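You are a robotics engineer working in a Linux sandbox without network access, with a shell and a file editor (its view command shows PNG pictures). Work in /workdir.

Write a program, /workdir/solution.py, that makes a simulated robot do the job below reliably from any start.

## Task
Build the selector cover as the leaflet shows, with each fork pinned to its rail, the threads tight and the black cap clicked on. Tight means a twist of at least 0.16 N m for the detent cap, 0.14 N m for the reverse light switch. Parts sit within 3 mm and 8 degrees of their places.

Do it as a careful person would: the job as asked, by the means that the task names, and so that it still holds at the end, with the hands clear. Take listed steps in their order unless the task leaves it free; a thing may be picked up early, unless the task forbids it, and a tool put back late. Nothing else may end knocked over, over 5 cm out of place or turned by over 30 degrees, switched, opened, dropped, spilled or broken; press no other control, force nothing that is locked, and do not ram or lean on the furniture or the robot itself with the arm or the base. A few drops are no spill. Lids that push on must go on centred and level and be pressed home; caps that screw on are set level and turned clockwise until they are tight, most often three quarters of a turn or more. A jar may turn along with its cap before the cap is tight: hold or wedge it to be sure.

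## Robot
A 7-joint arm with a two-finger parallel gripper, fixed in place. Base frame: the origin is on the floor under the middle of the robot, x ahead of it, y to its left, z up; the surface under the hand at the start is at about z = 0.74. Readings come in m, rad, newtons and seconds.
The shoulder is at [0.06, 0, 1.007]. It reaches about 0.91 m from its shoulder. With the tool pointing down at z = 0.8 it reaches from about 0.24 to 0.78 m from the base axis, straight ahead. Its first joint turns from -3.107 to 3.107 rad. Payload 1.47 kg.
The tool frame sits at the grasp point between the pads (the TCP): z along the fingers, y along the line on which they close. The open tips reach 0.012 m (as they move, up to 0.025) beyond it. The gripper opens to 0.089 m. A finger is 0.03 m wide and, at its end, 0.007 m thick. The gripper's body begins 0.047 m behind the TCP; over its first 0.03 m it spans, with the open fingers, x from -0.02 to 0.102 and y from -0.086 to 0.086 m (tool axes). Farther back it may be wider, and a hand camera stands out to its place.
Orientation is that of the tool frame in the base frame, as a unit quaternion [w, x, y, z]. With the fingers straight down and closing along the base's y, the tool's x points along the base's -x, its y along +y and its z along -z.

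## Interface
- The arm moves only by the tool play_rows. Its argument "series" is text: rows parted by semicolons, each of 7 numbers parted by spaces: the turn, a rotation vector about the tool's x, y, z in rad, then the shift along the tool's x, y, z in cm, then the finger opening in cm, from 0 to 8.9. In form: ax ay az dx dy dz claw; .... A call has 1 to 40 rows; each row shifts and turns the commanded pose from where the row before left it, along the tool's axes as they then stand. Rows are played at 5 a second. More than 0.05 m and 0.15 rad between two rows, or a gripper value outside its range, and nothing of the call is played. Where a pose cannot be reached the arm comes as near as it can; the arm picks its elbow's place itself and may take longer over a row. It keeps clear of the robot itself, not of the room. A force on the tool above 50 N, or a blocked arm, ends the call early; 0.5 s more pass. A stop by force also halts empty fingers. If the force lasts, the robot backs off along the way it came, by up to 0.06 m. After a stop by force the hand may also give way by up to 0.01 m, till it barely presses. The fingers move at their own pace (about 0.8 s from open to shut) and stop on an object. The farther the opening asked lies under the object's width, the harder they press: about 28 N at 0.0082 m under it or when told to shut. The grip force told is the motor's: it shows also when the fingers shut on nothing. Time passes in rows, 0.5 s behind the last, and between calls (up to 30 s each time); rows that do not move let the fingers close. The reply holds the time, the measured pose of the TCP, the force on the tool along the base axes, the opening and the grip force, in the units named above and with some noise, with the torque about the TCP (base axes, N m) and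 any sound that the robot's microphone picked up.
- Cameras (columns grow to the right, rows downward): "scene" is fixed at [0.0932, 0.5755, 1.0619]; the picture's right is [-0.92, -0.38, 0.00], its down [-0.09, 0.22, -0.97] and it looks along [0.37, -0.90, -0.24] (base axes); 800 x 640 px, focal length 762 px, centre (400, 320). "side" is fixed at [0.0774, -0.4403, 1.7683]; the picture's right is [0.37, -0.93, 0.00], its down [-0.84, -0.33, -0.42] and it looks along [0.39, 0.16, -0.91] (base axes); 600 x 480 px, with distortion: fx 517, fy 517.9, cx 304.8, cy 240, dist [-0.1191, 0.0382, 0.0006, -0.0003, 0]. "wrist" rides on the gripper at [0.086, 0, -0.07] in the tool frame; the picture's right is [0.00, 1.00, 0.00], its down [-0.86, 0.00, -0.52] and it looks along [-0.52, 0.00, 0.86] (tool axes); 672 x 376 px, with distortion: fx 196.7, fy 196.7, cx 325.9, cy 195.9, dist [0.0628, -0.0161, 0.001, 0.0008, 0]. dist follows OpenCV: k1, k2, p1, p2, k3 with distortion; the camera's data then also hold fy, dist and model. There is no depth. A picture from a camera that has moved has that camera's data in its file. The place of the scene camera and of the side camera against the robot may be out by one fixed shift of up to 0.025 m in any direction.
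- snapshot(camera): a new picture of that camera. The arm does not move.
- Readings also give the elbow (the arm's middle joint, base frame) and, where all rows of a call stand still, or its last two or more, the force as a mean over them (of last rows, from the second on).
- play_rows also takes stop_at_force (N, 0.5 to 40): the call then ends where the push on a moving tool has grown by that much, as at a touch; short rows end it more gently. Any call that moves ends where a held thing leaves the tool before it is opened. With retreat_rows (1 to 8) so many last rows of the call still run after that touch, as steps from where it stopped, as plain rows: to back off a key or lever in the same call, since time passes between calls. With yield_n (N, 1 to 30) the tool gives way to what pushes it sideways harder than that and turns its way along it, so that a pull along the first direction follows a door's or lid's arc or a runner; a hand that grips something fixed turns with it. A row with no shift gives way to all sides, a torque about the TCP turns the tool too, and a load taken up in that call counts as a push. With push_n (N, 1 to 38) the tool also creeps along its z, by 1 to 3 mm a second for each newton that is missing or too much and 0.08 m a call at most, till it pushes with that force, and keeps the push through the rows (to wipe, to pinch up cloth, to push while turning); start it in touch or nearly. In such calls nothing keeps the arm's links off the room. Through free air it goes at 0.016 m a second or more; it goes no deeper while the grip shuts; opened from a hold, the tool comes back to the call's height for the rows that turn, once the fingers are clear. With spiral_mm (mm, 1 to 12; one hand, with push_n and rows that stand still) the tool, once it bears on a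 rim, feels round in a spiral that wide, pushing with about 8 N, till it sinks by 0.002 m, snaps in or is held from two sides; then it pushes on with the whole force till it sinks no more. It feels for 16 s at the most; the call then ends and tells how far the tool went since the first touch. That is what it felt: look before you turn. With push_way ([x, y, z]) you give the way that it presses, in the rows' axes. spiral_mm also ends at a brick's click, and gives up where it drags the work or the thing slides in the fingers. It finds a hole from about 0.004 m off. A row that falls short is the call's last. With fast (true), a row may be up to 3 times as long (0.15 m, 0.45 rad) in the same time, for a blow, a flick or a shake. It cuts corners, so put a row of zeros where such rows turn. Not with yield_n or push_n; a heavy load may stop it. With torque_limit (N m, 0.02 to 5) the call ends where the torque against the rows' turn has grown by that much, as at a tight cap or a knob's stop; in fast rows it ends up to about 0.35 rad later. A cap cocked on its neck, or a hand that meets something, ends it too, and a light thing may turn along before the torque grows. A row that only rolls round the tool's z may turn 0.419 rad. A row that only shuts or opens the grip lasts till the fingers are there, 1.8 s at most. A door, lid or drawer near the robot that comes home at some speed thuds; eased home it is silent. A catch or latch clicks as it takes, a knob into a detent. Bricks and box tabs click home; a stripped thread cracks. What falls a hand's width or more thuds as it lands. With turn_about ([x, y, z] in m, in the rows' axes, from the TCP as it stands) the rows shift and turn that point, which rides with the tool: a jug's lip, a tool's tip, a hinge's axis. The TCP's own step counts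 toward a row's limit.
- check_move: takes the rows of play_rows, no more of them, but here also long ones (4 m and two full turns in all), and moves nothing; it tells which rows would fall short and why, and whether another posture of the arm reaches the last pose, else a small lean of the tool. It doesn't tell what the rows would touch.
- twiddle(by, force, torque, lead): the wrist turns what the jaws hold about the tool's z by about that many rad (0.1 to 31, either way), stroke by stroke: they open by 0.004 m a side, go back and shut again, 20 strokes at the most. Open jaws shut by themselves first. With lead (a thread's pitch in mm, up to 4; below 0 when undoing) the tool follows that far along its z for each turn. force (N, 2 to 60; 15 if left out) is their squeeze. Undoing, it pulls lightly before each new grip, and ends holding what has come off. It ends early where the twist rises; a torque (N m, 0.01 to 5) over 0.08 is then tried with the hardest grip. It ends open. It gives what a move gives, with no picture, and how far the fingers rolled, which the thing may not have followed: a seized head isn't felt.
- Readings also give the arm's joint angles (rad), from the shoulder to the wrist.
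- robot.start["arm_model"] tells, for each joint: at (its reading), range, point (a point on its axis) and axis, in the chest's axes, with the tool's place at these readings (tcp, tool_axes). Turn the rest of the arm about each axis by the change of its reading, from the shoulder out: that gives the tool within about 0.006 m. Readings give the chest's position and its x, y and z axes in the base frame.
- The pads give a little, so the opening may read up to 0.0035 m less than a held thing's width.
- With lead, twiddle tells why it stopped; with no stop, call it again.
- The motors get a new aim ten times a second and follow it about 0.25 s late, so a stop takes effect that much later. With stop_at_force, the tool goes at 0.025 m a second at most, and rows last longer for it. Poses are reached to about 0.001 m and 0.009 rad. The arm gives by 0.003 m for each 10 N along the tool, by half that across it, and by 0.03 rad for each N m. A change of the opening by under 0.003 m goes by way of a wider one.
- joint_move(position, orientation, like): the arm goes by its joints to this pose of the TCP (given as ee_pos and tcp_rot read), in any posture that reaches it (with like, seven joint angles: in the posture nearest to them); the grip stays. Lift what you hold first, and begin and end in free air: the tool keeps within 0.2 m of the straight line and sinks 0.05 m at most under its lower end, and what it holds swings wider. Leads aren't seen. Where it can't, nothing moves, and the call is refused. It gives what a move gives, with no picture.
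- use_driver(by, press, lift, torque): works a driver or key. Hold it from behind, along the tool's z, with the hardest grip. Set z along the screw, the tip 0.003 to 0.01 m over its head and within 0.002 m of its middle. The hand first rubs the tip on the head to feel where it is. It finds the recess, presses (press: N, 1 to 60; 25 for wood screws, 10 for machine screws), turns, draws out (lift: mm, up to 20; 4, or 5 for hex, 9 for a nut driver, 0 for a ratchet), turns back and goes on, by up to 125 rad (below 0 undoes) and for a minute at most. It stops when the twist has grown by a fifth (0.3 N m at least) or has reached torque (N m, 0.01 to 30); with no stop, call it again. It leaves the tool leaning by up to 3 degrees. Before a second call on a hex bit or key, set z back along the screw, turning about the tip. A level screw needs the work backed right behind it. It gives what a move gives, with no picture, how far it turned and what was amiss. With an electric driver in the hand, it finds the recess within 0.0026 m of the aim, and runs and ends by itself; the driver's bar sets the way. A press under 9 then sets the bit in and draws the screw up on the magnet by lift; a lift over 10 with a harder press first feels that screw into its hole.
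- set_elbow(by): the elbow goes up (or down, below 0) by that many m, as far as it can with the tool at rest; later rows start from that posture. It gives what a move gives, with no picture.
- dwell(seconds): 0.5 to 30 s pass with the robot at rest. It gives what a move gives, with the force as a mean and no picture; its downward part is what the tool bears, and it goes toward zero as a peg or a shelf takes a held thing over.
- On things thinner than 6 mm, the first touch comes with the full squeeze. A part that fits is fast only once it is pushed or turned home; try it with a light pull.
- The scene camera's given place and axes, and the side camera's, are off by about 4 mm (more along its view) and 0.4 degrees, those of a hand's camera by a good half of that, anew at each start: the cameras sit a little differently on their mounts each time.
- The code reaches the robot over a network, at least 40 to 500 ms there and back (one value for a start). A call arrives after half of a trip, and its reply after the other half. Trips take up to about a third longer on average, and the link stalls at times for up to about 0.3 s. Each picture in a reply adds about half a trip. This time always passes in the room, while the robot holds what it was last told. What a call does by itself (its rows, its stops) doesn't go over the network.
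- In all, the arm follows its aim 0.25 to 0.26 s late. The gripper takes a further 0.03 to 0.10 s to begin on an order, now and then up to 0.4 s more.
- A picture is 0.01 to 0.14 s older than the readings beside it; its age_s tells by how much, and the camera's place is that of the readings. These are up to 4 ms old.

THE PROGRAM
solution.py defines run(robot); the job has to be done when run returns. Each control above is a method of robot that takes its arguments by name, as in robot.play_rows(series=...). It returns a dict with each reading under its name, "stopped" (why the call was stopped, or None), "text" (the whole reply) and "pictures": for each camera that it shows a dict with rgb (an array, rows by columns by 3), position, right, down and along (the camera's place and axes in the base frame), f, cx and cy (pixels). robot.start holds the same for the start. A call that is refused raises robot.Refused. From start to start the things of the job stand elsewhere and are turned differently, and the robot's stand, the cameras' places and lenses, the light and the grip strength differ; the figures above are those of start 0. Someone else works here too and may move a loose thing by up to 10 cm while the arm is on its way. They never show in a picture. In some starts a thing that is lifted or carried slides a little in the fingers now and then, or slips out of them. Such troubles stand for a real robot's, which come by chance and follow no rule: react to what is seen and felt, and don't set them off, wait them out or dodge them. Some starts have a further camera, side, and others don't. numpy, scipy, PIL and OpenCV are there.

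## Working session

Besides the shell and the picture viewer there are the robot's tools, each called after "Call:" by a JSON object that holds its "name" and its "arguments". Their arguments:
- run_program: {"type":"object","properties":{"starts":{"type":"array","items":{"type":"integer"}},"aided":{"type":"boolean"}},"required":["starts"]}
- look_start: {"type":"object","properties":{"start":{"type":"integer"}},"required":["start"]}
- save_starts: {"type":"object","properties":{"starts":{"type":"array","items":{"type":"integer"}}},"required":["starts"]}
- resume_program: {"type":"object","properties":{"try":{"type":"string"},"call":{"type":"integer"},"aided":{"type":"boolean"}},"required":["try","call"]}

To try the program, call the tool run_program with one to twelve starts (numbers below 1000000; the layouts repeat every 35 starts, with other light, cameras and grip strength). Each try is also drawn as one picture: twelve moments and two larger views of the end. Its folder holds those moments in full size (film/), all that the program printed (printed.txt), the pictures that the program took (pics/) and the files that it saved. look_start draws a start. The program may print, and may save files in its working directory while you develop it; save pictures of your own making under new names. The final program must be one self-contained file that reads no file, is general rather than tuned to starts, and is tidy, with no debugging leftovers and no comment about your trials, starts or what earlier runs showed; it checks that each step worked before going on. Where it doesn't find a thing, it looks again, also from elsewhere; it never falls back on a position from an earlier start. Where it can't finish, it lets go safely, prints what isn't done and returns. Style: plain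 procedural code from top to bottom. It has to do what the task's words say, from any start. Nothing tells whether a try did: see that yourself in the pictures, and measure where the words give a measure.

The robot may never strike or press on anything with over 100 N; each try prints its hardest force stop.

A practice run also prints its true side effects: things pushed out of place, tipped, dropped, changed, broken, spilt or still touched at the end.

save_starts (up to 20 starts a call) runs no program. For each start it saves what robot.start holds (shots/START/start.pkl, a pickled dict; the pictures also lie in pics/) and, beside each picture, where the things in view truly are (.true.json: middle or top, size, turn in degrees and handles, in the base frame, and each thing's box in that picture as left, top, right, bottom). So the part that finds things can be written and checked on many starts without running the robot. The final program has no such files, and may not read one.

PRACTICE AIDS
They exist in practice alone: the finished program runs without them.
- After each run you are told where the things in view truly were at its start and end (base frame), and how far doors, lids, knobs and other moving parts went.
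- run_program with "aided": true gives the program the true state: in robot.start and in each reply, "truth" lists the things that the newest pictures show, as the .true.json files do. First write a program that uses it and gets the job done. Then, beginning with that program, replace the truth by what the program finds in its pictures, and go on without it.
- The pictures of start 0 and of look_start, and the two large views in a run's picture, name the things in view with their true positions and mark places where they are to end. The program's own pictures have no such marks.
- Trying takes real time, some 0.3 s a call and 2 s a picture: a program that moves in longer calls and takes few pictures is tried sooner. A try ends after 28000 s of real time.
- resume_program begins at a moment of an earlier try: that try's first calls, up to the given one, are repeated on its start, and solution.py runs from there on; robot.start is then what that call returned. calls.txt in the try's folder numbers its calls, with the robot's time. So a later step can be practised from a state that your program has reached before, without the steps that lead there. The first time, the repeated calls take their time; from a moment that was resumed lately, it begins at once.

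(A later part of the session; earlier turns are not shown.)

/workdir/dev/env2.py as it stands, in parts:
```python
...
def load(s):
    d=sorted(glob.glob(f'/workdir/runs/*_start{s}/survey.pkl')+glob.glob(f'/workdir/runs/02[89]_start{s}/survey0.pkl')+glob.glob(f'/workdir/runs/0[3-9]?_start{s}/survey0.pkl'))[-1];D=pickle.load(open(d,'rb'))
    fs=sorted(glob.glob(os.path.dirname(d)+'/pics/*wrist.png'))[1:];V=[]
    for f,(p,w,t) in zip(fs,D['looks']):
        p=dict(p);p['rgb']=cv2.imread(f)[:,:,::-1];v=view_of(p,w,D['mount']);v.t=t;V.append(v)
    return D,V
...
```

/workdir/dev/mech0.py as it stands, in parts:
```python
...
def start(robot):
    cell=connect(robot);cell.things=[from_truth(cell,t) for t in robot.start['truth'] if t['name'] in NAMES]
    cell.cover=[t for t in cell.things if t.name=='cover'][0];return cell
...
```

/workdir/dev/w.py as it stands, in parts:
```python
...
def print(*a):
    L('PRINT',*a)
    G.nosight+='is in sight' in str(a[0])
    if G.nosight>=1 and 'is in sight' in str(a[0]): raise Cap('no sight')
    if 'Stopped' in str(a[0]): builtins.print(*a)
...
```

Call:
{"name": "run_program", "arguments": {"starts": [63,64,65,66,67,68,69,94,95,45], "aided": true}}

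```text
start 63: the program ran to its end; ended at 1733 s after 1067 calls; force stops 0; side effects: none; picture: runs/031_start63/film.png
truly, at the start (base frame, m): selector cover middle [0.689, 0.216, 0.771], turned -130.0 degrees; big shift fork middle [0.531, 0.437, 0.771], turned 114.0 degrees; selector rail middle [0.279, 0.236, 0.748], turned -130.0 degrees; fork pin middle [0.493, 0.209, 0.757], turned -104.0 degrees; detent plunger middle [0.269, 0.454, 0.759], turned 124.0 degrees; detent spring middle [0.415, 0.504, 0.758], turned -112.0 degrees; small shift fork middle [0.625, -0.056, 0.773], turned 133.0 degrees; selector rail middle [0.824, 0.05, 0.758], turned 75.0 degrees; fork pin middle [0.634, 0.045, 0.757], turned -179.0 degrees; detent plunger middle [0.536, 0.058, 0.759], turned 104.0 degrees; detent spring middle [0.692, -0.059, 0.758], turned 149.0 degrees; interlock plunger middle [0.47, 0.264, 0.75], turned -65.0 degrees; detent cap middle [0.383, 0.143, 0.759], turned 117.0 degrees; detent cap middle [0.877, -0.165, 0.759], turned 146.0 degrees; reverse light switch middle [0.557, -0.041, 0.76], turned -150.0 degrees; breather cap middle [0.569, 0.122, 0.747], turned 36.0 degrees
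truly, at the end (base frame, m): selector cover middle [0.689, 0.216, 0.771], turned -130.0 degrees; big shift fork middle [0.702, 0.249, 0.799], turned -130.0 degrees; selector rail middle [0.66, 0.196, 0.78], turned -130.0 degrees; fork pin middle [0.695, 0.256, 0.787], turned -72.0 degrees; detent plunger middle [0.749, 0.21, 0.803], turned 169.0 degrees; small shift fork middle [0.659, 0.197, 0.796], turned -130.0 degrees; selector rail middle [0.703, 0.248, 0.78], turned -130.0 degrees; fork pin middle [0.651, 0.203, 0.787], turned -151.0 degrees; detent plunger middle [0.706, 0.158, 0.803], turned 94.0 degrees; interlock plunger middle [0.648, 0.249, 0.78], turned -130.0 degrees; detent cap middle [0.749, 0.21, 0.813], turned 75.0 degrees; detent cap middle [0.705, 0.158, 0.813], turned -110.0 degrees; reverse light switch middle [0.717, 0.309, 0.78], turned -44.0 degrees; breather cap middle [0.602, 0.171, 0.774], turned 34.0 degrees; first grey parts board middle [0.385, 0.379, 0.753], turned -44.0 degrees; second grey parts board middle [0.773, -0.012, 0.753], turned -45.0 degrees

start 64: the program ran to its end; ended at 610 s after 474 calls; force stops 0; side effects: none; picture: runs/031_start64/film.png
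truly, at the start (base frame, m): selector cover middle [0.526, 0.349, 0.771], turned -44.0 degrees; big shift fork middle [0.419, 0.174, 0.771], turned 19.0 degrees; selector rail middle [0.128, 0.53, 0.755], turned 8.0 degrees; fork pin middle [0.253, 0.326, 0.756], turned -166.0 degrees; detent plunger middle [0.34, 0.567, 0.759], turned -165.0 degrees; detent spring middle [0.302, 0.318, 0.745], turned -136.0 degrees; small shift fork middle [0.575, -0.019, 0.768], turned -143.0 degrees; selector rail middle [0.731, 0.031, 0.763], turned -45.0 degrees; fork pin middle [0.752, 0.177, 0.757], turned 27.0 degrees; detent plunger middle [0.624, 0.008, 0.769], turned 102.0 degrees; detent spring middle [0.723, 0.07, 0.758], turned 59.0 degrees; interlock plunger middle [0.494, 0.203, 0.747], turned 98.0 degrees; detent cap middle [0.371, 0.473, 0.769], turned -160.0 degrees; detent cap middle [0.737, 0.239, 0.754], turned -56.0 degrees; reverse light switch middle [0.658, 0.124, 0.77], turned 165.0 degrees; breather cap middle [0.413, 0.272, 0.747], turned 111.0 degrees
truly, at the end (base frame, m): selector cover middle [0.526, 0.349, 0.771], turned -44.0 degrees; big shift fork middle [0.494, 0.364, 0.799], turned -44.0 degrees; selector rail middle [0.514, 0.287, 0.78], turned 136.0 degrees; fork pin middle [0.253, 0.326, 0.756], turned -166.0 degrees; detent plunger middle [0.34, 0.567, 0.759], turned -165.0 degrees; detent spring middle [0.302, 0.318, 0.745], turned -136.0 degrees; small shift fork middle [0.544, 0.317, 0.796], turned -44.0 degrees; selector rail middle [0.495, 0.366, 0.78], turned -44.0 degrees; fork pin middle [0.752, 0.177, 0.757], turned 27.0 degrees; detent plunger middle [0.624, 0.008, 0.769], turned 102.0 degrees; detent spring middle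 [0.723, 0.07, 0.758], turned 59.0 degrees; interlock plunger middle [0.494, 0.203, 0.747], turned 98.0 degrees; detent cap middle [0.371, 0.473, 0.769], turned -160.0 degrees; detent cap middle [0.737, 0.239, 0.754], turned -56.0 degrees; reverse light switch middle [0.658, 0.124, 0.77], turned 165.0 degrees; breather cap middle [0.413, 0.272, 0.747], turned 111.0 degrees
Stopped: the rail could not be fitted. Not done: rail, pin, pin, interlock, plunger, plunger, spring, spring, cap, cap, switch, breather.

start 65: the program ran to its end; ended at 1537 s after 973 calls; force stops 0; side effects: none; picture: runs/031_start65/film.png
truly, at the start (base frame, m): selector cover middle [0.557, 0.184, 0.771], turned -131.0 degrees; big shift fork middle [0.348, 0.494, 0.781], turned -101.0 degrees; selector rail middle [0.511, 0.364, 0.748], turned -47.0 degrees; fork pin middle [0.37, 0.249, 0.757], turned 166.0 degrees; detent plunger middle [0.42, 0.508, 0.759], turned 109.0 degrees; detent spring middle [0.347, 0.21, 0.748], turned 141.0 degrees; small shift fork middle [0.7, -0.033, 0.778], turned -63.0 degrees; selector rail middle [0.765, -0.123, 0.755], turned -25.0 degrees; fork pin middle [0.682, 0.272, 0.757], turned -153.0 degrees; detent plunger middle [0.449, 0.047, 0.759], turned -51.0 degrees; detent spring middle [0.658, 0.024, 0.758], turned -105.0 degrees; interlock plunger middle [0.159, 0.467, 0.747], turned 137.0 degrees; detent cap middle [0.252, 0.419, 0.769], turned -82.0 degrees; detent cap middle [0.84, 0.038, 0.759], turned 105.0 degrees; reverse light switch middle [0.795, 0.105, 0.76], turned 141.0 degrees; breather cap middle [0.496, 0.019, 0.748], turned -83.0 degrees
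truly, at the end (base frame, m): selector cover middle [0.557, 0.184, 0.771], turned -131.0 degrees; big shift fork middle [0.571, 0.217, 0.799], turned -131.0 degrees; selector rail middle [0.528, 0.164, 0.78], turned -130.0 degrees; fork pin middle [0.519, 0.172, 0.787], turned 97.0 degrees; detent plunger middle [0.617, 0.177, 0.803], turned -63.0 degrees; small shift fork middle [0.527, 0.165, 0.796], turned -131.0 degrees; selector rail middle [0.572, 0.216, 0.78], turned -131.0 degrees; fork pin middle [0.564, 0.224, 0.787], turned 81.0 degrees; detent plunger middle [0.573, 0.125, 0.803], turned 89.0 degrees; detent spring middle [0.572, 0.125, 0.82], turned -61.0 degrees; interlock plunger middle [0.517, 0.218, 0.78], turned -130.0 degrees; detent cap middle [0.573, 0.125, 0.813], turned 92.0 degrees; detent cap middle [0.617, 0.177, 0.813], turned -98.0 degrees; reverse light switch middle [0.587, 0.277, 0.78], turned -116.0 degrees; breather cap middle [0.47, 0.14, 0.774], turned 167.0 degrees; second grey parts board middle [0.702, -0.012, 0.753], turned -45.0 degrees

start 66: the program ran to its end; ended at 1549 s after 1014 calls; force stops 0; side effects: none; picture: runs/031_start66/film.png
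truly, at the start (base frame, m): selector cover middle [0.571, 0.314, 0.771], turned -53.0 degrees; big shift fork middle [0.411, 0.393, 0.781], turned -44.0 degrees; selector rail middle [0.325, 0.56, 0.757], turned -17.0 degrees; fork pin middle [0.182, 0.548, 0.757], turned 101.0 degrees; detent plunger middle [0.489, 0.511, 0.759], turned 79.0 degrees; detent spring middle [0.385, 0.163, 0.748], turned 70.0 degrees; small shift fork middle [0.66, -0.102, 0.768], turned 0.0 degrees; selector rail middle [0.754, 0.205, 0.754], turned 4.0 degrees; fork pin middle [0.706, -0.029, 0.756], turned 118.0 degrees; detent plunger middle [0.554, 0.144, 0.759], turned -31.0 degrees; detent spring middle [0.522, 0.122, 0.748], turned 137.0 degrees; interlock plunger middle [0.366, 0.48, 0.757], turned 0.0 degrees; detent cap middle [0.42, 0.243, 0.759], turned -87.0 degrees; detent cap middle [0.485, 0.147, 0.759], turned 164.0 degrees; reverse light switch middle [0.824, 0.079, 0.77], turned -10.0 degrees; breather cap middle [0.79, -0.063, 0.747], turned -127.0 degrees
truly, at the end (base frame, m): selector cover middle [0.571, 0.314, 0.771], turned -53.0 degrees; big shift fork middle [0.541, 0.334, 0.799], turned -54.0 degrees; selector rail middle [0.583, 0.281, 0.78], turned -53.0 degrees; fork pin middle [0.533, 0.329, 0.787], turned 42.0 degrees; detent plunger middle [0.591, 0.371, 0.803], turned -98.0 degrees; small shift fork middle [0.582, 0.28, 0.796], turned -54.0 degrees; selector rail middle [0.543, 0.335, 0.78], turned -53.0 degrees; fork pin middle [0.574, 0.274, 0.787], turned -28.0 degrees; interlock plunger middle [0.528, 0.282, 0.78], turned -53.0 degrees; detent cap middle [0.59, 0.371, 0.813], turned 86.0 degrees; detent cap middle [0.631, 0.316,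 0.813], turned 43.0 degrees; reverse light switch middle [0.486, 0.363, 0.78], turned -45.0 degrees; breather cap middle [0.594, 0.218, 0.775], turned 163.0 degrees; second grey parts board middle [0.702, 0.059, 0.753], turned -45.0 degrees; selector leaflet middle [0.678, 0.556, 0.873], turned -44.0 degrees; first grey parts board middle [0.327, 0.449, 0.753], turned -45.0 degrees

start 67: the program ran to its end; ended at 1444 s after 956 calls; force stops 0; side effects: none; picture: runs/031_start67/film.png
truly, at the start (base frame, m): selector cover middle [0.607, 0.352, 0.771], turned -45.0 degrees; big shift fork middle [0.442, 0.509, 0.781], turned -152.0 degrees; selector rail middle [0.179, 0.579, 0.748], turned 103.0 degrees; fork pin middle [0.296, 0.505, 0.756], turned 12.0 degrees; detent plunger middle [0.422, 0.245, 0.759], turned -12.0 degrees; detent spring middle [0.506, 0.504, 0.748], turned 38.0 degrees; small shift fork middle [0.54, 0.255, 0.768], turned -81.0 degrees; selector rail middle [0.725, -0.055, 0.756], turned 92.0 degrees; fork pin middle [0.853, 0.154, 0.757], turned 115.0 degrees; detent plunger middle [0.82, -0.035, 0.759], turned 134.0 degrees; detent spring middle [0.817, 0.248, 0.748], turned -74.0 degrees; interlock plunger middle [0.475, 0.407, 0.747], turned 44.0 degrees; detent cap middle [0.392, 0.303, 0.759], turned -96.0 degrees; detent cap middle [0.784, 0.054, 0.769], turned -22.0 degrees; reverse light switch middle [0.726, 0.202, 0.77], turned 7.0 degrees; breather cap middle [0.523, 0.121, 0.747], turned 114.0 degrees
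truly, at the end (base frame, m): selector cover middle [0.607, 0.352, 0.771], turned -45.0 degrees; big shift fork middle [0.575, 0.368, 0.799], turned -46.0 degrees; selector rail middle [0.577, 0.369, 0.78], turned -45.0 degrees; fork pin middle [0.616, 0.312, 0.787], turned -164.0 degrees; detent plunger middle [0.619, 0.411, 0.803], turned -45.0 degrees; small shift fork middle [0.623, 0.319, 0.796], turned -45.0 degrees; selector rail middle [0.624, 0.321, 0.78], turned -45.0 degrees; fork pin middle [0.569, 0.361, 0.787], turned 133.0 degrees; detent plunger middle [0.667, 0.363, 0.803], turned 174.0 degrees; interlock plunger middle [0.57, 0.314, 0.78], turned -45.0 degrees; detent cap middle [0.667, 0.363, 0.818], turned -67.0 degrees; detent cap middle [0.619, 0.411, 0.813], turned 40.0 degrees; reverse light switch middle [0.726, 0.202, 0.77], turned 7.0 degrees; breather cap middle [0.523, 0.121, 0.747], turned 114.0 degrees; first grey parts board middle [0.338, 0.48, 0.753], turned -44.0 degrees; selector leaflet middle [0.805, 0.486, 0.873], turned -51.0 degrees
CAP no sight

start 68: the program ran to its end; ended at 1103 s after 736 calls; force stops 0; side effects: none; picture: runs/031_start68/film.png
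truly, at the start (base frame, m): selector cover middle [0.535, 0.345, 0.771], turned 121.0 degrees; big shift fork middle [0.433, 0.195, 0.771], turned -84.0 degrees; selector rail middle [0.13, 0.545, 0.754], turned 41.0 degrees; fork pin middle [0.312, 0.493, 0.756], turned 67.0 degrees; detent plunger middle [0.161, 0.337, 0.759], turned -93.0 degrees; detent spring middle [0.105, 0.376, 0.748], turned -71.0 degrees; small shift fork middle [0.415, 0.075, 0.768], turned 15.0 degrees; selector rail middle [0.631, -0.116, 0.748], turned 99.0 degrees; fork pin middle [0.549, 0.02, 0.756], turned -140.0 degrees; detent plunger middle [0.479, 0.137, 0.759], turned -51.0 degrees; detent spring middle [0.686, 0.259, 0.748], turned 50.0 degrees; interlock plunger middle [0.243, 0.496, 0.757], turned -60.0 degrees; detent cap middle [0.322, 0.565, 0.759], turned 24.0 degrees; detent cap middle [0.492, 0.066, 0.769], turned -40.0 degrees; reverse light switch middle [0.4, 0.138, 0.76], turned -153.0 degrees; breather cap middle [0.686, 0.184, 0.747], turned 9.0 degrees
truly, at the end (base frame, m): selector cover middle [0.535, 0.345, 0.771], turned 121.0 degrees; big shift fork middle [0.561, 0.322, 0.799], turned 121.0 degrees; selector rail middle [0.617, 0.355, 0.78], turned 121.0 degrees; fork pin middle [0.312, 0.493, 0.756], turned 67.0 degrees; detent plunger middle [0.161, 0.337, 0.759], turned -93.0 degrees; detent spring middle [0.105, 0.376, 0.748], turned -71.0 degrees; small shift fork middle [0.527, 0.38, 0.796], turned 122.0 degrees; selector rail middle [0.358, 0.273, 0.748], turned -141.0 degrees; fork pin middle [0.549, 0.02, 0.756], turned -140.0 degrees; detent plunger middle [0.479, 0.137, 0.759], turned -51.0 degrees; detent spring middle [0.686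, 0.259, 0.748], turned 50.0 degrees; interlock plunger middle [0.243, 0.496, 0.757], turned -60.0 degrees; detent cap middle [0.322, 0.565, 0.759], turned 24.0 degrees; detent cap middle [0.492, 0.066, 0.769], turned -40.0 degrees; reverse light switch middle [0.4, 0.138, 0.76], turned -153.0 degrees; breather cap middle [0.686, 0.184, 0.747], turned 9.0 degrees
Stopped: the rail could not be fitted. Not done: rail, rail, pin, pin, interlock, plunger, plunger, spring, spring, cap, cap, switch, breather.

start 69: the program ran to its end; ended at 851 s after 762 calls; force stops 0; side effects: none; picture: runs/031_start69/film.png
truly, at the start (base frame, m): selector cover middle [0.528, -0.18, 0.771], turned -90.0 degrees; big shift fork middle [0.343, 0.11, 0.781], turned 145.0 degrees; selector rail middle [0.499, 0.134, 0.762], turned 166.0 degrees; fork pin middle [0.333, -0.232, 0.757], turned 102.0 degrees; detent plunger middle [0.628, -0.118, 0.759], turned -67.0 degrees; detent spring middle [0.308, 0.047, 0.745], turned 92.0 degrees; small shift fork middle [0.403, -0.313, 0.768], turned -175.0 degrees; selector rail middle [0.492, -0.526, 0.757], turned -89.0 degrees; fork pin middle [0.372, -0.269, 0.757], turned -116.0 degrees; detent plunger middle [0.5, -0.319, 0.759], turned 49.0 degrees; detent spring middle [0.502, -0.348, 0.758], turned 165.0 degrees; interlock plunger middle [0.358, 0.232, 0.747], turned 42.0 degrees; detent cap middle [0.602, 0.12, 0.759], turned -96.0 degrees; detent cap middle [0.38, -0.622, 0.754], turned 176.0 degrees; reverse light switch middle [0.275, -0.163, 0.76], turned 23.0 degrees; breather cap middle [0.42, -0.199, 0.747], turned 43.0 degrees
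truly, at the end (base frame, m): selector cover middle [0.528, -0.18, 0.771], turned -90.0 degrees; big shift fork middle [0.343, 0.11, 0.781], turned 145.0 degrees; selector rail middle [0.499, 0.134, 0.762], turned 166.0 degrees; fork pin middle [0.333, -0.232, 0.757], turned 102.0 degrees; detent plunger middle [0.628, -0.118, 0.759], turned -67.0 degrees; detent spring middle [0.308, 0.047, 0.745], turned 92.0 degrees; small shift fork middle [0.403, -0.313, 0.768], turned -175.0 degrees; selector rail middle [0.492, -0.526, 0.757], turned -89.0 degrees; fork pin middle [0.372, -0.269, 0.757], turned -116.0 degrees; detent plunger middle [0.5, -0.319, 0.759], turned 49.0 degrees; detent spring middle [0.502, -0.348, 0.758], turned 165.0 degrees; interlock plunger middle [0.358, 0.232, 0.747], turned 42.0 degrees; detent cap middle [0.602, 0.12, 0.759], turned -96.0 degrees; detent cap middle [0.38, -0.622, 0.754], turned 176.0 degrees; reverse light switch middle [0.275, -0.163, 0.76], turned 23.0 degrees; breather cap middle [0.42, -0.199, 0.747], turned 43.0 degrees
CAP no sight

start 94: the program ran to its end; ended at 1531 s after 972 calls; force stops 0; side effects: none; picture: runs/031_start94/film.png
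truly, at the start (base frame, m): selector cover middle [0.424, -0.219, 0.771], turned -1.0 degrees; big shift fork middle [0.309, -0.065, 0.771], turned 30.0 degrees; selector rail middle [0.531, 0.076, 0.758], turned -60.0 degrees; fork pin middle [0.377, 0.154, 0.757], turned 32.0 degrees; detent plunger middle [0.277, -0.161, 0.759], turned 22.0 degrees; detent spring middle [0.281, -0.008, 0.748], turned 58.0 degrees; small shift fork middle [0.611, -0.235, 0.768], turned -167.0 degrees; selector rail middle [0.426, -0.555, 0.758], turned 81.0 degrees; fork pin middle [0.594, -0.549, 0.747], turned 179.0 degrees; detent plunger middle [0.615, -0.439, 0.759], turned 144.0 degrees; detent spring middle [0.321, -0.61, 0.758], turned -86.0 degrees; interlock plunger middle [0.372, 0.071, 0.757], turned 2.0 degrees; detent cap middle [0.315, 0.022, 0.754], turned -93.0 degrees; detent cap middle [0.452, -0.653, 0.759], turned 93.0 degrees; reverse light switch middle [0.538, -0.336, 0.76], turned 166.0 degrees; breather cap middle [0.398, -0.361, 0.747], turned 133.0 degrees
truly, at the end (base frame, m): selector cover middle [0.424, -0.219, 0.771], turned -1.0 degrees; big shift fork middle [0.39, -0.23, 0.799], turned -1.0 degrees; selector rail middle [0.458, -0.229, 0.78], turned -1.0 degrees; fork pin middle [0.39, -0.24, 0.787], turned 174.0 degrees; detent plunger middle [0.46, -0.17, 0.803], turned 169.0 degrees; detent spring middle [0.459, -0.17, 0.82], turned -102.0 degrees; small shift fork middle [0.458, -0.231, 0.796], turned -1.0 degrees; selector rail middle [0.39, -0.228, 0.78], turned -1.0 degrees; fork pin middle [0.458, -0.241, 0.787], turned 63.0 degrees; detent plunger middle [0.391, -0.169, 0.803], turned 133.0 degrees; detent spring middle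 [0.391, -0.168, 0.82], turned -162.0 degrees; interlock plunger middle [0.423, -0.272, 0.78], turned 179.0 degrees; detent cap middle [0.459, -0.17, 0.813], turned 68.0 degrees; detent cap middle [0.391, -0.168, 0.813], turned 178.0 degrees; reverse light switch middle [0.334, -0.255, 0.78], turned 131.0 degrees; breather cap middle [0.513, -0.259, 0.774], turned 77.0 degrees

start 95: the program ran to its end; ended at 407 s after 245 calls; force stops 0; side effects: none; picture: runs/031_start95/film.png
truly, at the start (base frame, m): selector cover middle [0.591, 0.347, 0.771], turned -136.0 degrees; big shift fork middle [0.497, 0.171, 0.771], turned 31.0 degrees; selector rail middle [0.249, 0.568, 0.754], turned 70.0 degrees; fork pin middle [0.429, 0.576, 0.757], turned 106.0 degrees; detent plunger middle [0.46, 0.42, 0.769], turned -76.0 degrees; detent spring middle [0.403, 0.455, 0.758], turned -91.0 degrees; small shift fork middle [0.68, 0.254, 0.768], turned 119.0 degrees; selector rail middle [0.812, -0.028, 0.754], turned -95.0 degrees; fork pin middle [0.707, -0.058, 0.757], turned -129.0 degrees; detent plunger middle [0.617, 0.204, 0.759], turned -2.0 degrees; detent spring middle [0.879, 0.144, 0.748], turned 76.0 degrees; interlock plunger middle [0.337, 0.354, 0.757], turned 72.0 degrees; detent cap middle [0.376, 0.636, 0.759], turned -91.0 degrees; detent cap middle [0.761, 0.274, 0.759], turned -15.0 degrees; reverse light switch middle [0.672, -0.012, 0.76], turned 123.0 degrees; breather cap middle [0.52, 0.106, 0.747], turned -2.0 degrees
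truly, at the end (base frame, m): selector cover middle [0.591, 0.347, 0.771], turned -136.0 degrees; big shift fork middle [0.608, 0.379, 0.799], turned -136.0 degrees; selector rail middle [0.249, 0.568, 0.754], turned 70.0 degrees; fork pin middle [0.429, 0.576, 0.757], turned 106.0 degrees; detent plunger middle [0.46, 0.42, 0.769], turned -76.0 degrees; detent spring middle [0.403, 0.455, 0.758], turned -91.0 degrees; small shift fork middle [0.559, 0.331, 0.796], turned -135.0 degrees; selector rail middle [0.577, 0.41, 0.78], turned -137.0 degrees; fork pin middle [0.707, -0.058, 0.757], turned -129.0 degrees; detent plunger middle [0.617, 0.204, 0.759], turned -2.0 degrees; detent spring middle [0.879, 0.144, 0.748], turned 76.0 degrees; interlock plunger middle [0.337, 0.354, 0.757], turned 72.0 degrees; detent cap middle [0.376, 0.636, 0.759], turned -91.0 degrees; detent cap middle [0.761, 0.274, 0.759], turned -15.0 degrees; reverse light switch middle [0.672, -0.012, 0.76], turned 123.0 degrees; breather cap middle [0.52, 0.106, 0.747], turned -2.0 degrees
Stopped: the rail could not be fitted. Not done: rail, rail, pin, pin, interlock, plunger, plunger, spring, spring, cap, cap, switch, breather.

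start 45: the program ran to its end; ended at 1658 s after 980 calls; force stops 0; side effects: none; picture: runs/031_start45/film.png
truly, at the start (base frame, m): selector cover middle [0.392, 0.461, 0.771], turned -45.0 degrees; big shift fork middle [0.255, 0.59, 0.781], turned -60.0 degrees; selector rail middle [0.023, 0.681, 0.756], turned 134.0 degrees; fork pin middle [0.308, 0.339, 0.757], turned 143.0 degrees; detent plunger middle [0.232, 0.731, 0.759], turned -70.0 degrees; detent spring middle [0.142, 0.596, 0.758], turned -94.0 degrees; small shift fork middle [0.602, 0.159, 0.778], turned 89.0 degrees; selector rail middle [0.393, 0.174, 0.748], turned 132.0 degrees; fork pin middle [0.289, 0.418, 0.757], turned 17.0 degrees; detent plunger middle [0.342, 0.375, 0.759], turned 135.0 degrees; detent spring middle [0.643, 0.094, 0.748], turned -44.0 degrees; interlock plunger middle [0.211, 0.441, 0.747], turned 64.0 degrees; detent cap middle [0.114, 0.752, 0.769], turned -5.0 degrees; detent cap middle [0.518, 0.035, 0.754], turned 169.0 degrees; reverse light switch middle [0.4, 0.295, 0.76], turned -78.0 degrees; breather cap middle [0.578, 0.419, 0.747], turned 122.0 degrees
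truly, at the end (base frame, m): selector cover middle [0.392, 0.461, 0.771], turned -45.0 degrees; big shift fork middle [0.361, 0.477, 0.799], turned -45.0 degrees; selector rail middle [0.41, 0.43, 0.78], turned -45.0 degrees; fork pin middle [0.402, 0.421, 0.787], turned 55.0 degrees; detent plunger middle [0.404, 0.52, 0.803], turned -83.0 degrees; detent spring middle [0.144, 0.597, 0.758], turned -100.0 degrees; small shift fork middle [0.409, 0.429, 0.796], turned -45.0 degrees; selector rail middle [0.362, 0.478, 0.78], turned 135.0 degrees; fork pin middle [0.354, 0.47, 0.787], turned 139.0 degrees; detent plunger middle [0.452, 0.472, 0.803], turned 160.0 degrees; interlock plunger middle [0.355, 0.423, 0.78], turned -45.0 degrees; detent cap middle [0.113, 0.752, 0.769], turned -5.0 degrees; detent cap middle [0.518, 0.035, 0.754], turned 169.0 degrees; reverse light switch middle [0.4, 0.295, 0.76], turned -78.0 degrees; breather cap middle [0.578, 0.419, 0.747], turned 122.0 degrees; first grey parts board middle [0.135, 0.625, 0.753], turned -45.0 degrees
Stopped: the spring could not be fitted. Not done: spring, cap, cap, switch, breather.
```

```bash
cd /workdir; bash dev/sum.sh 031 | cut -c1-200; cat dev/lg.sh dev/sum.sh
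```

```text
## 031_start45 11 steps, 980 1658 187  END mem 321.592 tw 
   14 REFUSED joint_move it found no way there; nothing moved 
   385 rail: the rail does not go through its fork 
   389 HEARD ['stopped in row 15: the held thing left the tool; the commanded pose is now the measured one'] 
   389 rail: the rail slipped out of the fingers 
   416 rail: the hand met something on its way down 
   898 spring: there is no way to grip the spring x9
   913 spring: the fingers did not close on the spring 
## 031_start63 15 steps, 1067 1732 105  END mem 317.048 tw 0.23 0.23 0.17 
   208 NOROUTE [ 0.06 0.77 0.83 -0.09 -0.27 -0.31] [0.37 0.69 0.87 0.23 0.13 2.08] 
   208 rail: there is no clear way for the arm 
   240 rail: the fingers did not close on the rail 
## 031_start64 4 steps, 474 610 56  END mem 325.792 tw 
   288 NOROUTE [ 0.54 0.51 0.83 0.25 0.07 -2.88] [ 0.72 0.52 0.83 0. -0. -2.78] 
   294 NOROUTE [ 0.54 0.51 0.83 0.25 0.07 -2.87] [ 0.42 0.54 0.83 0. -0. -2.48] x5
   300 NOROUTE [ 0.54 0.51 0.83 0.25 0.07 -2.87] [0.51 0.44 0.83 0. 0. 0.3 ] 
   300 rail: there is no clear way for the arm x10
   307 NOROUTE [ 0.54 0.51 0.83 0.25 0.07 -2.87] [ 0.72 0.52 0.83 0. -0. -2.78] x9
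   319 NOROUTE [ 0.54 0.51 0.83 0.25 0.07 -2.87] [ 0.51 0.44 0.83 0.08 -0.27 -2.84] x2
   338 NOROUTE [ 0.54 0.51 0.83 0.25 0.07 -2.87] [ 0.51 0.44 0.83 -0.04 0.13 -2.84] 
   357 NOROUTE [ 0.54 0.51 0.83 0.25 0.07 -2.87] [ 0.51 0.44 0.83 0.08 -0.27 0.3 ] x2
   376 NOROUTE [ 0.54 0.51 0.83 0.25 0.07 -2.87] [ 0.51 0.44 0.83 -0.04 0.13 0.3 ] x2
   389 NOROUTE [ 0.54 0.51 0.83 0.25 0.07 -2.87] [ 0.5 0.58 0.83 0. -0. -2.56] x5
   414 NOROUTE [ 0.54 0.51 0.83 0.25 0.07 -2.87] [ 0.51 0.45 0.83 -0.08 0.27 -2.84] 
   471 NOROUTE [ 0.54 0.51 0.83 0.25 0.07 -2.87] [ 0.51 0.44 0.82 0. 0. -2.84] 
## 031_start65 15 steps, 973 1537 103  END mem 282.04 tw 0.24 0.24 0.21 
## 031_start66 15 steps, 1014 1549 121  END mem 327.376 tw 0.24 0.23 0.20 
   404 NOROUTE [ 0.74 0.44 0.83 -0.92 -0.47 -1.1 ] [ 0.48 0.56 0.85 0.15 -0.5 -2.85] 
   404 pin: there is no clear way for the arm 
## 031_start67 13 steps, 956 1444 150  END mem 297.9 tw 0.24 
   343 pin: there is no way to grip the pin x2
   480 HEARD ['stopped in row 5: the held thing left the tool; the commanded pose is now the measured one'] 
   480 plunger: the plunger slipped out of the fingers 
   825 HEARD ['stopped in row 2: the held thing left the tool; the commanded pose is now the measured one'] 
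   825 cap: the cap slipped out of the fingers 
   956 cap: no cap is in sight 
   956 CAP no sight 
## 031_start68 3 steps, 736 1103 99  END mem 327.416 tw 
   110 HEARD ['stopped in row 22: the held thing left the tool; the commanded pose is now the measured one'] 
   110 big fork: the big fork slipped out of the fingers x2
   158 REFUSED joint_move it found no way there; nothing moved 
   175 HEARD ['stopped in row 25: the held thing left the tool; the commanded pose is now the measured one'] 
   353 rail: the hand met something on its way down x5
   525 HEARD ['stopped in row 1: the held thing left the tool; the commanded pose is now the measured one'] 
   525 rail: the rail slipped out of the fingers 
   648 rail: the rail does not go through its fork 
   655 rail: the rail has swung between the fingers 
   727 rail: there is no room to push the rail x2
## 031_start69 1 steps, 762 850 263  END mem 330.224 tw 
   7 NOROUTE [-0.16 0.33 1.09 0. -0. -2.98] [-0.16 0.44 1.09 -0. -0.55 -0. ] 
   11 NOROUTE [-0.16 0.33 1.09 0. -0. -2.98] [ 0.74 0.44 1.09 -0. -0.55 -0. ] 
   15 NOROUTE [-0.16 0.33 1.09 0. -0. -2.98] [ 0.19 0.44 1.09 -0. -0.55 -0. ] 
   19 NOROUTE [-0.16 0.33 1.09 0. -0. -2.98] [-0.91 0.44 1.09 -0. -0.55 -0. ] 
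   23 NOROUTE [-0.16 0.33 1.09 0. -0. -2.98] [-1.46 0.44 1.09 0. -0.55 0. ] 
   27 NOROUTE [-0.16 0.33 1.09 0. -0. -2.98] [-0.28 0.58 0.83 0. -0. -2.68] 
   31 NOROUTE [-0.16 0.33 1.09 0. -0. -2.98] [-0.31 0.43 0.81 0. -0. -1.61] 
   35 NOROUTE [-0.16 0.33 1.09 0. -0. -2.98] [-0.22 0.52 0.81 0. -0. -0.66] 
   39 NOROUTE [-0.16 0.33 1.09 0. -0. -2.98] [-0.53 0.49 0.83 0. -0. 0.17] 
   43 NOROUTE [-0.16 0.33 1.09 0. -0. -2.98] [-0.39 0.42 0.83 0. -0. 1.59] 
   47 NOROUTE [-0.16 0.33 1.09 0. -0. -2.98] [-0.85 0.26 0.84 0. -0. -0. ] 
   51 NOROUTE [-0.16 0.33 1.09 0. -0. -2.98] [-0.37 0.26 0.84 0. -0. -0. ] 
   55 NOROUTE [-0.16 0.33 1.09 0. -0. -2.98] [ 0.12 0.26 0.84 0. -0. 0. ] 
   59 NOROUTE [-0.16 0.33 1.09 0. -0. -2.98] [ 0.6 0.26 0.84 0. -0. -0. ] 
   63 NOROUTE [-0.16 0.33 1.09 0. -0. -2.98] [ 0.74 0.39 0.84 0. -0.25 0. ] 
   67 NOROUTE [-0.16 0.33 1.09 0. -0. -2.98] [ 0.37 0.39 0.84 -0. -0.25 -0. ] 
   71 NOROUTE [-0.16 0.33 1.09 0. -0. -2.98] [ 0. 0.39 0.84 -0. -0.25 -0. ] 
   75 NOROUTE [-0.16 0.33 1.09 0. -0. -2.98] [-0.37 0.39 0.84 -0. -0.25 -0. ] 
   79 NOROUTE [-0.16 0.33 1.09 0. -0. -2.98] [-0.74 0.39 0.84 0. -0.25 -0. ] 
   83 NOROUTE [-0.16 0.33 1.09 0. -0. -2.98] [-1.11 0.39 0.84 0. -0.25 0. ] 
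   87 NOROUTE [-0.16 0.33 1.09 0. -0. -2.98] [-1.22 0.55 0.84 -0. -0.45 -0. ] 
   91 NOROUTE [-0.16 0.33 1.09 0. -0. -2.98] [-0.94 0.55 0.84 -0. -0.45 -0. ] 
   95 NOROUTE [-0.16 0.33 1.09 0. -0. -2.98] [-0.65 0.55 0.84 -0. -0.45 0. ] 
   99 NOROUTE [-0.16 0.33 1.09 0. -0. -2.98] [-0.37 0.55 0.84 0. -0.45 0. ] 
   103 NOROUTE [-0.16 0.33 1.09 0. -0. -2.98] [-0.09 0.55 0.84 0. -0.45 0. ] 
   107 NOROUTE [-0.16 0.33 1.09 0. -0. -2.98] [ 0.2 0.55 0.84 -0. -0.45 -0. ] 
   111 NOROUTE [-0.16 0.33 1.09 0. -0. -2.98] [ 0.48 0.55 0.84 0. -0.45 -0. ] 
   115 NOROUTE [-0.16 0.33 1.09 0. -0. -2.98] [ 0.76 0.55 0.84 0. -0.45 0. ] 
   119 NOROUTE [-0.16 0.33 1.09 0. -0. -2.98] [ 0.09 0.7 0.84 -0. -0.55 -0. ] 
   123 NOROUTE [-0.16 0.33 1.09 0. -0. -2.98] [-0.14 0.7 0.84 -0. -0.55 -0. ] 
   127 NOROUTE [-0.16 0.33 1.09 0. -0. -2.98] [-0.6 0.7 0.84 -0. -0.55 -0. ] 
   131 NOROUTE [-0.16 0.33 1.09 0. -0. -2.98] [-0.83 0.7 0.84 0. -0.55 -0. ] 
   135 NOROUTE [-0.16 0.33 1.09 0. -0. -2.98] [-1.06 0.7 0.84 -0. -0.55 0. ] 
   139 NOROUTE [-0.16 0.33 1.09 0. -0. -2.98] [-1.29 0.7 0.84 -0. -0.55 -0. ] 
   143 NOROUTE [-0.16 0.33 1.09 0. -0. -2.98] [ 0.92 0.4 0.82 0. -0. -2.86] x4
   147 NOROUTE [-0.16 0.33 1.09 0. -0. -2.98] [ 0.76 0.44 0.82 0. -0. -2.7 ] x4
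   151 NOROUTE [-0.16 0.33 1.09 0. -0. -2.98] [ 0.46 0.42 0.82 0. -0. -2.4 ] x4
   155 NOROUTE [-0.16 0.33 1.09 0. -0. -2.98] [ 0.77 0.45 0.82 0. -0. -1.15] x4
   159 NOROUTE [-0.16 0.33 1.09 0. -0. -2.98] [ 0.62 0.36 0.82 0. -0. -2.73] x3
   163 NOROUTE [-0.16 0.33 1.09 0. -0. -2.98] [ 0.47 0.27 0.81 0. -0. -2.58] x2
   167 NOROUTE [-0.16 0.33 1.09 0. -0. -2.98] [ 0.49 0.38 0.82 0. -0. -1.57] x2
   171 NOROUTE [-0.16 0.33 1.09 0. -0. -2.98] [ 0.74 0.34 0.82 0. -0. -0.78] x2
   175 NOROUTE [-0.16 0.33 1.09 0. -0. -2.98] [-0.6 0.35 0.82 0. -0. -2.73] x4
   179 NOROUTE [-0.16 0.33 1.09 0. -0. -2.98] [-0.33 0.25 0.82 0. -0. -2.48] x4
   183 NOROUTE [-0.16 0.33 1.09 0. -0. -2.98] [-0.99 0.33 0.82 0. -0. -2.34] x4
   187 NOROUTE [-0.16 0.33 1.09 0. -0. -2.98] [-0.59 0.35 0.82 0. -0. -1.18] x4
   191 NOROUTE [-0.16 0.33 1.09 0. -0. -2.98] [-1.15 0.26 0.84 0. -0. 0. ] x2
   195 NOROUTE [-0.16 0.33 1.09 0. -0. -2.98] [-0.66 0.26 0.84 0. -0. 0. ] x2
   199 NOROUTE [-0.16 0.33 1.09 0. -0. -2.98] [-0.17 0.26 0.84 0. -0. 0. ] x2
   203 NOROUTE [-0.16 0.33 1.09 0. -0. -2.98] [ 0.31 0.26 0.84 0. -0. -0. ] x2
   207 NOROUTE [-0.16 0.33 1.09 0. -0. -2.98] [ 0.8 0.26 0.88 0. -0. -0. ] x2
   211 NOROUTE [-0.16 0.33 1.09 0. -0. -2.98] [ 0.89 0.39 0.84 0. -0.25 0. ] x2
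   215 NOROUTE [-0.16 0.33 1.09 0. -0. -2.98] [ 0.52 0.39 0.84 -0. -0.25 0. ] x2
   219 NOROUTE [-0.16 0.33 1.09 0. -0. -2.98] [ 0.15 0.39 0.84 0. -0.25 0. ] x2
   223 NOROUTE [-0.16 0.33 1.09 0. -0. -2.98] [-0.22 0.39 0.84 0. -0.25 0. ] x2
   227 NOROUTE [-0.16 0.33 1.09 0. -0. -2.98] [-0.59 0.39 0.84 0. -0.25 0. ] x2
   231 NOROUTE [-0.16 0.33 1.09 0. -0. -2.98] [-0.96 0.39 0.84 0. -0.25 0. ] x2
   235 NOROUTE [-0.16 0.33 1.09 0. -0. -2.98] [-1.33 0.39 0.84 0. -0.25 -0. ] x2
   239 NOROUTE [-0.16 0.33 1.09 0. -0. -2.98] [-1.39 0.55 0.84 -0. -0.45 -0. ] x2
   243 NOROUTE [-0.16 0.33 1.09 0. -0. -2.98] [-1.11 0.55 0.84 -0. -0.45 0. ] x2
   247 NOROUTE [-0.16 0.33 1.09 0. -0. -2.98] [-0.82 0.55 0.84 0. -0.45 -0. ] x2
   251 NOROUTE [-0.16 0.33 1.09 0. -0. -2.98] [-0.54 0.55 0.84 -0. -0.45 -0. ] x2
   255 NOROUTE [-0.16 0.33 1.09 0. -0. -2.98] [-0.26 0.55 0.84 -0. -0.45 -0. ] x2
   259 NOROUTE [-0.16 0.33 1.09 0. -0. -2.98] [ 0.03 0.55 0.84 0. -0.45 0. ] x2
   263 NOROUTE [-0.16 0.33 1.09 0. -0. -2.98] [ 0.31 0.55 0.84 0. -0.45 0. ] x2
   267 NOROUTE [-0.16 0.33 1.09 0. -0. -2.98] [ 0.59 0.55 0.84 -0. -0.45 -0. ] x2
   271 NOROUTE [-0.16 0.33 1.09 0. -0. -2.98] [ 0.88 0.55 0.9 0. -0.45 0. ] x2
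   275 NOROUTE [-0.16 0.33 1.09 0. -0. -2.98] [ 0.18 0.7 0.84 -0. -0.55 -0. ] x2
   279 NOROUTE [-0.16 0.33 1.09 0. -0. -2.98] [-0.05 0.7 0.84 -0. -0.55 -0. ] x2
   283 NOROUTE [-0.16 0.33 1.09 0. -0. -2.98] [-0.51 0.7 0.84 -0. -0.55 -0. ] x2
   287 NOROUTE [-0.16 0.33 1.09 0. -0. -2.98] [-0.74 0.7 0.84 0. -0.55 0. ] x2
   291 NOROUTE [-0.16 0.33 1.09 0. -0. -2.98] [-0.97 0.7 0.84 0. -0.55 0. ] x2
   295 NOROUTE [-0.16 0.33 1.09 0. -0. -2.98] [-1.2 0.7 0.84 0. -0.55 0. ] x2
   299 NOROUTE [-0.16 0.33 1.09 0. -0. -2.98] [-1.43 0.7 0.84 0. -0.55 0. ] x2
   303 NOROUTE [-0.16 0.33 1.09 0. -0. -2.98] [ 0.65 0.34 0.82 0. -0. -2.86] x4
   307 NOROUTE [-0.16 0.33 1.09 0. -0. -2.98] [ 0.36 0.39 0.82 0. -0. -2.57] x4
   311 NOROUTE [-0.16 0.33 1.09 0. -0. -2.98] [ 0.68 0.32 0.82 0. -0. -1.33] x4
   315 NOROUTE [-0.16 0.33 1.09 0. -0. -2.98] [ 0.42 0.31 0.84 -0.14 0.22 0.55] 
   315 big fork: there is no clear way for the arm x2
   332 NOROUTE [-0.16 0.33 1.09 0. -0. -2.98] [ 0.42 0.31 0.84 -0.27 0.45 0.55] 
   349 NOROUTE [-0.16 0.33 1.09 0. -0. -2.98] [ 0.58 0.44 0.86 -0.19 0.52 -2.79] x2
   353 NOROUTE [-0.16 0.33 1.09 0. -0. -2.98] [ 0.3 0.26 0.89 0. -0. -2.51] x2
   357 NOROUTE [-0.16 0.33 1.09 0. -0. -2.98] [ 0.23 0.4 0.87 0. -0. -1.91] x2
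   377 NOROUTE [-0.16 0.33 1.09 0. -0. -2.98] [ 0.63 0.36 0.82 0. -0. -2.73] 
   381 NOROUTE [-0.16 0.33 1.09 0. -0. -2.98] [ 0.48 0.27 0.81 0. -0. -2.58] 
   385 NOROUTE [-0.16 0.33 1.09 0. -0. -2.98] [ 0.51 0.38 0.82 0. -0. -1.57] 
   389 NOROUTE [-0.16 0.33 1.09 0. -0. -2.98] [ 0.75 0.34 0.82 0. -0. -0.77] 
   593 NOROUTE [-0.16 0.33 1.09 0. -0. -2.98] [-0.95 0.26 0.84 0. -0. -0. ] 
   597 NOROUTE [-0.16 0.33 1.09 0. -0. -2.98] [-0.47 0.26 0.84 0. -0. -0. ] 
   601 NOROUTE [-0.16 0.33 1.09 0. -0. -2.98] [ 0.02 0.26 0.84 0. -0. 0. ] 
   605 NOROUTE [-0.16 0.33 1.09 0. -0. -2.98] [ 0.51 0.26 0.84 0. -0. -0. ] 
   609 NOROUTE [-0.16 0.33 1.09 0. -0. -2.98] [ 1.04 0.39 0.87 0. -0.25 0. ] 
   613 NOROUTE [-0.16 0.33 1.09 0. -0. -2.98] [ 0.67 0.39 0.84 -0. -0.25 -0. ] 
   617 NOROUTE [-0.16 0.33 1.09 0. -0. -2.98] [ 0.3 0.39 0.84 0. -0.25 0. ] 
   621 NOROUTE [-0.16 0.33 1.09 0. -0. -2.98] [-0.07 0.39 0.84 -0. -0.25 -0. ] 
   625 NOROUTE [-0.16 0.33 1.09 0. -0. -2.98] [-0.44 0.39 0.84 0. -0.25 0. ] 
   629 NOROUTE [-0.16 0.33 1.09 0. -0. -2.98] [-0.81 0.39 0.84 -0. -0.25 -0. ] 
   633 NOROUTE [-0.16 0.33 1.09 0. -0. -2.98] [-1.18 0.39 0.84 -0. -0.25 -0. ] 
   637 NOROUTE [-0.16 0.33 1.09 0. -0. -2.98] [-1.28 0.55 0.84 0. -0.45 0. ] 
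   641 NOROUTE [-0.16 0.33 1.09 0. -0. -2.98] [-0.99 0.55 0.84 -0. -0.45 -0. ] 
   645 NOROUTE [-0.16 0.33 1.09 0. -0. -2.98] [-0.71 0.55 0.84 0. -0.45 -0. ] 
   649 NOROUTE [-0.16 0.33 1.09 0. -0. -2.98] [-0.43 0.55 0.84 -0. -0.45 -0. ] 
   653 NOROUTE [-0.16 0.33 1.09 0. -0. -2.98] [-0.14 0.55 0.84 0. -0.45 0. ] 
   657 NOROUTE [-0.16 0.33 1.09 0. -0. -2.98] [ 0.14 0.55 0.84 -0. -0.45 -0. ] 
   661 NOROUTE [-0.16 0.33 1.09 0. -0. -2.98] [ 0.42 0.55 0.84 0. -0.45 -0. ] 
   665 NOROUTE [-0.16 0.33 1.09 0. -0. -2.98] [ 0.71 0.55 0.84 -0. -0.45 -0. ] 
   669 NOROUTE [-0.16 0.33 1.09 0. -0. -2.98] [ 0.27 0.7 0.84 0. -0.55 -0. ] 
   673 NOROUTE [-0.16 0.33 1.09 0. -0. -2.98] [ 0.04 0.7 0.84 -0. -0.55 -0. ] 
   677 NOROUTE [-0.16 0.33 1.09 0. -0. -2.98] [-0.18 0.7 0.84 0. -0.55 -0. ] 
   681 NOROUTE [-0.16 0.33 1.09 0. -0. -2.98] [-0.41 0.7 0.84 0. -0.55 0. ] 
   685 NOROUTE [-0.16 0.33 1.09 0. -0. -2.98] [-0.64 0.7 0.84 0. -0.55 0. ] 
   689 NOROUTE [-0.16 0.33 1.09 0. -0. -2.98] [-0.87 0.7 0.84 0. -0.55 -0. ] 
   693 NOROUTE [-0.16 0.33 1.09 0. -0. -2.98] [-1.1 0.7 0.84 0. -0.55 0. ] 
   697 NOROUTE [-0.16 0.33 1.09 0. -0. -2.98] [-1.33 0.7 0.84 -0. -0.55 0. ] 
   721 NOROUTE [-0.16 0.33 1.09 0. -0. -2.98] [ 0.45 0.28 0.81 0. -0. -2.05] 
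   725 NOROUTE [-0.16 0.33 1.09 0. -0. -2.98] [ 0.63 0.37 0.82 0. -0. -1.18] 
   729 NOROUTE [-0.16 0.33 1.09 0. -0. -2.98] [ 0.52 0.28 0.81 0. -0. 1.52] 
   749 NOROUTE [-0.16 0.33 1.09 0. -0. -2.98] [ 0.48 0.38 0.83 0. -0. -2.72] 
   753 NOROUTE [-0.16 0.33 1.09 0. -0. -2.98] [ 0.34 0.3 0.82 0. -0. -2.58] 
   757 NOROUTE [-0.16 0.33 1.09 0. -0. -2.98] [ 0.36 0.4 0.83 0. -0. -1.57] 
   761 NOROUTE [-0.16 0.33 1.09 0. -0. -2.98] [ 0.67 0.32 0.83 0. -0. -0.31] 
   762 big fork: no big fork is in sight 
   762 CAP no sight 
## 031_start94 15 steps, 972 1531 114  END mem 309.144 tw 0.24 0.24 0.21 
   268 NOROUTE [-0.87 0.68 0.82 0. -0. -0.97] [-0.81 0.77 0.83 -0.23 -0.23 -0.8 ] 
   268 pin: there is no clear way for the arm 
## 031_start95 3 steps, 245 407 47  END mem 319.2 tw 
   188 rail: there is no room to turn the rail x10
#!/bin/bash
# usage: lg.sh RUNDIRPREFIX [from-step] [maxlines] : compact log
d=$(ls -d /workdir/runs/$1 | tail -1)
sed -n "/=== STEP ${2:-0} /,\$p" $d/log.txt | grep -v -E "held d|press_home -> |home_rail step|press_home step|screw_down step|-> False$|locate [a-z ]*$|lower_in|slide_in" | sed -E 's/stopped in row [0-9]*: the force on the tool changed by as m[a-z ]*/force /; s/ +/ /g; s/\[ /[/g; s/pick_up <.*/pick_up/; s/\. / /g' | cut -c1-140 | head -${3:-80}
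#!/bin/bash
# usage: sum.sh RUNNUMBER : setbacks and ends of all starts of a run
for d in $(ls -d /workdir/runs/$1_start* | sort -V); do echo "## ${d##*/} $(grep -c '=== STEP' $d/log.txt) steps, $(tail -1 $d/log.txt | cut -c1-60) tw $(grep -o 'tighten -> [0-9.-]*' $d/log.txt | cut -c12-15 | tr '\n' ' ')"
grep -E "PRINT|Error|left the|thud|crack|REFUSED|NOROUTE|WARN" $d/log.txt | grep -v Stopped | sed -E 's/ +/ /g; s/^([0-9]+) [0-9]+ [0-9]+ /\1 /; s/PRINT //' | awk '{k=$0; sub(/^[0-9]+ /,"",k); if(!(k in n)){o[++c]=k; f[k]=$1}; n[k]++} END{for(i=1;i<=c;i++) print "   " f[o[i]], substr(o[i],1,110), (n[o[i]]>1?"x" n[o[i]]:"")}'; done
```

```bash
cd /workdir && sed -i 's/|NOROUTE|WARN"/|WARN"/' dev/sum.sh && cat dev/env3.py && head -12 runs/031_start69/calls.txt | cut -c1-300; head -12 runs/031_start69/log.txt | cut -c1-200; python - <<'E'
import pickle,glob
d=pickle.load(open(glob.glob('shots/*/start.pkl')[0],'rb'))
print(d['arm_model']['range'])
E
ls shots | tr '\n' ' '
```

```text
exec(open('/workdir/dev/env2.py').read())
import gzip
GR={}
def undump(name,shapes=SHAPES):
    class Un(pickle.Unpickler):
        def persistent_load(s,n): return shapes[n]
    return Un(gzip.open(name)).load()
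def rdir(r): return '/workdir/runs/'+r.replace('_','_start')
def state(r,k,grips=False):
    D=undump(rdir(r)+f'/state{k}.gz');cell=Record(**dict(dict(shunned=[],upset=False,clarity=1.0),**D['cell']));cell.shapes=SHAPES;cell.places=np.float64(D['places'])
    if grips:
        if not GR: GR.update({name: [grip_of(SHAPES[name], *grip) for grip in GRIPS[name.split()[-1]]] for name in COUNTS})
        cell.grips=GR
    return cell
def run_views(r,lo,hi,mount=np.eye(4)):
    run=rdir(r);L=pickle.load(open(run+'/looks.pkl','rb'))
    snaps=[int(l.split()[0]) for l in open(run+'/calls.txt') if 'snapshot' in l]
    fs=sorted(glob.glob(run+'/pics/*wrist.png'),key=lambda f:int(f.split('/')[-1].split('_')[0]))[-len(snaps):]
    V=[]
    for c,f,(p,w,t) in zip(snaps,fs,L):
        if lo<=c<=hi:
            p=dict(p);p['rgb']=cv2.imread(f)[:,:,::-1];v=view_of(p,w,mount);v.call=c;V.append(v)
    return V
1 1.9 s play_rows
2 3.1 s joint_move
3 4.2 s joint_move
4 5.5 s joint_move
5 6.6 s joint_move
6 7.5 s joint_move
7 8.4 s joint_move
8 8.8 s snapshot
9 11.5 s joint_move
10 12.4 s joint_move
11 13.3 s joint_move
12 13.6 s snapshot
0 0 1  find_fixtures 0
7 8 1   NOROUTE [-0.16  0.33  1.09  0.   -0.   -2.98] [-0.16  0.44  1.09 -0.   -0.55 -0.  ]
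11 13 3   NOROUTE [-0.16  0.33  1.09  0.   -0.   -2.98] [ 0.74  0.44  1.09 -0.   -0.55 -0.  ]
15 17 3   NOROUTE [-0.16  0.33  1.09  0.   -0.   -2.98] [ 0.19  0.44  1.09 -0.   -0.55 -0.  ]
19 20 3   NOROUTE [-0.16  0.33  1.09  0.   -0.   -2.98] [-0.91  0.44  1.09 -0.   -0.55 -0.  ]
23 23 3   NOROUTE [-0.16  0.33  1.09  0.   -0.   -2.98] [-1.46  0.44  1.09  0.   -0.55  0.  ]
27 32 9   NOROUTE [-0.16  0.33  1.09  0.   -0.   -2.98] [-0.28  0.58  0.83  0.   -0.   -2.68]
31 35 10   NOROUTE [-0.16  0.33  1.09  0.   -0.   -2.98] [-0.31  0.43  0.81  0.   -0.   -1.61]
35 38 10   NOROUTE [-0.16  0.33  1.09  0.   -0.   -2.98] [-0.22  0.52  0.81  0.   -0.   -0.66]
39 42 10   NOROUTE [-0.16  0.33  1.09  0.   -0.   -2.98] [-0.53  0.49  0.83  0.   -0.    0.17]
43 45 10   NOROUTE [-0.16  0.33  1.09  0.   -0.   -2.98] [-0.39  0.42  0.83  0.   -0.    1.59]
44 45 16  find_fixtures -> mount [ 0.27 -2.86 -7.76] cover [ 520.19 -177.73  740.  ] r[  0.    -0.   -89.97] clarity 0.89
[[-3.05433, 3.05433], [-2.02458, 2.05949], [-3.05433, 3.05433], [-0.05236, 3.15905], [-3.05433, 3.05433], [-1.65806, 3.10669], [-3.05433, 3.05433]]
0 1 10 11 12 13 14 15 16 17 18 19 2 20 21 22 23 24 25 26 27 28 29 3 30 31 32 33 34 4 5 6 7 8 9 
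```

Call:
{"name": "save_starts", "arguments": {"starts": [69]}}

```text
shots/69: start.pkl, pics/000_scene.true.json, pics/000_wrist.true.json, pics/000_side.true.json
```

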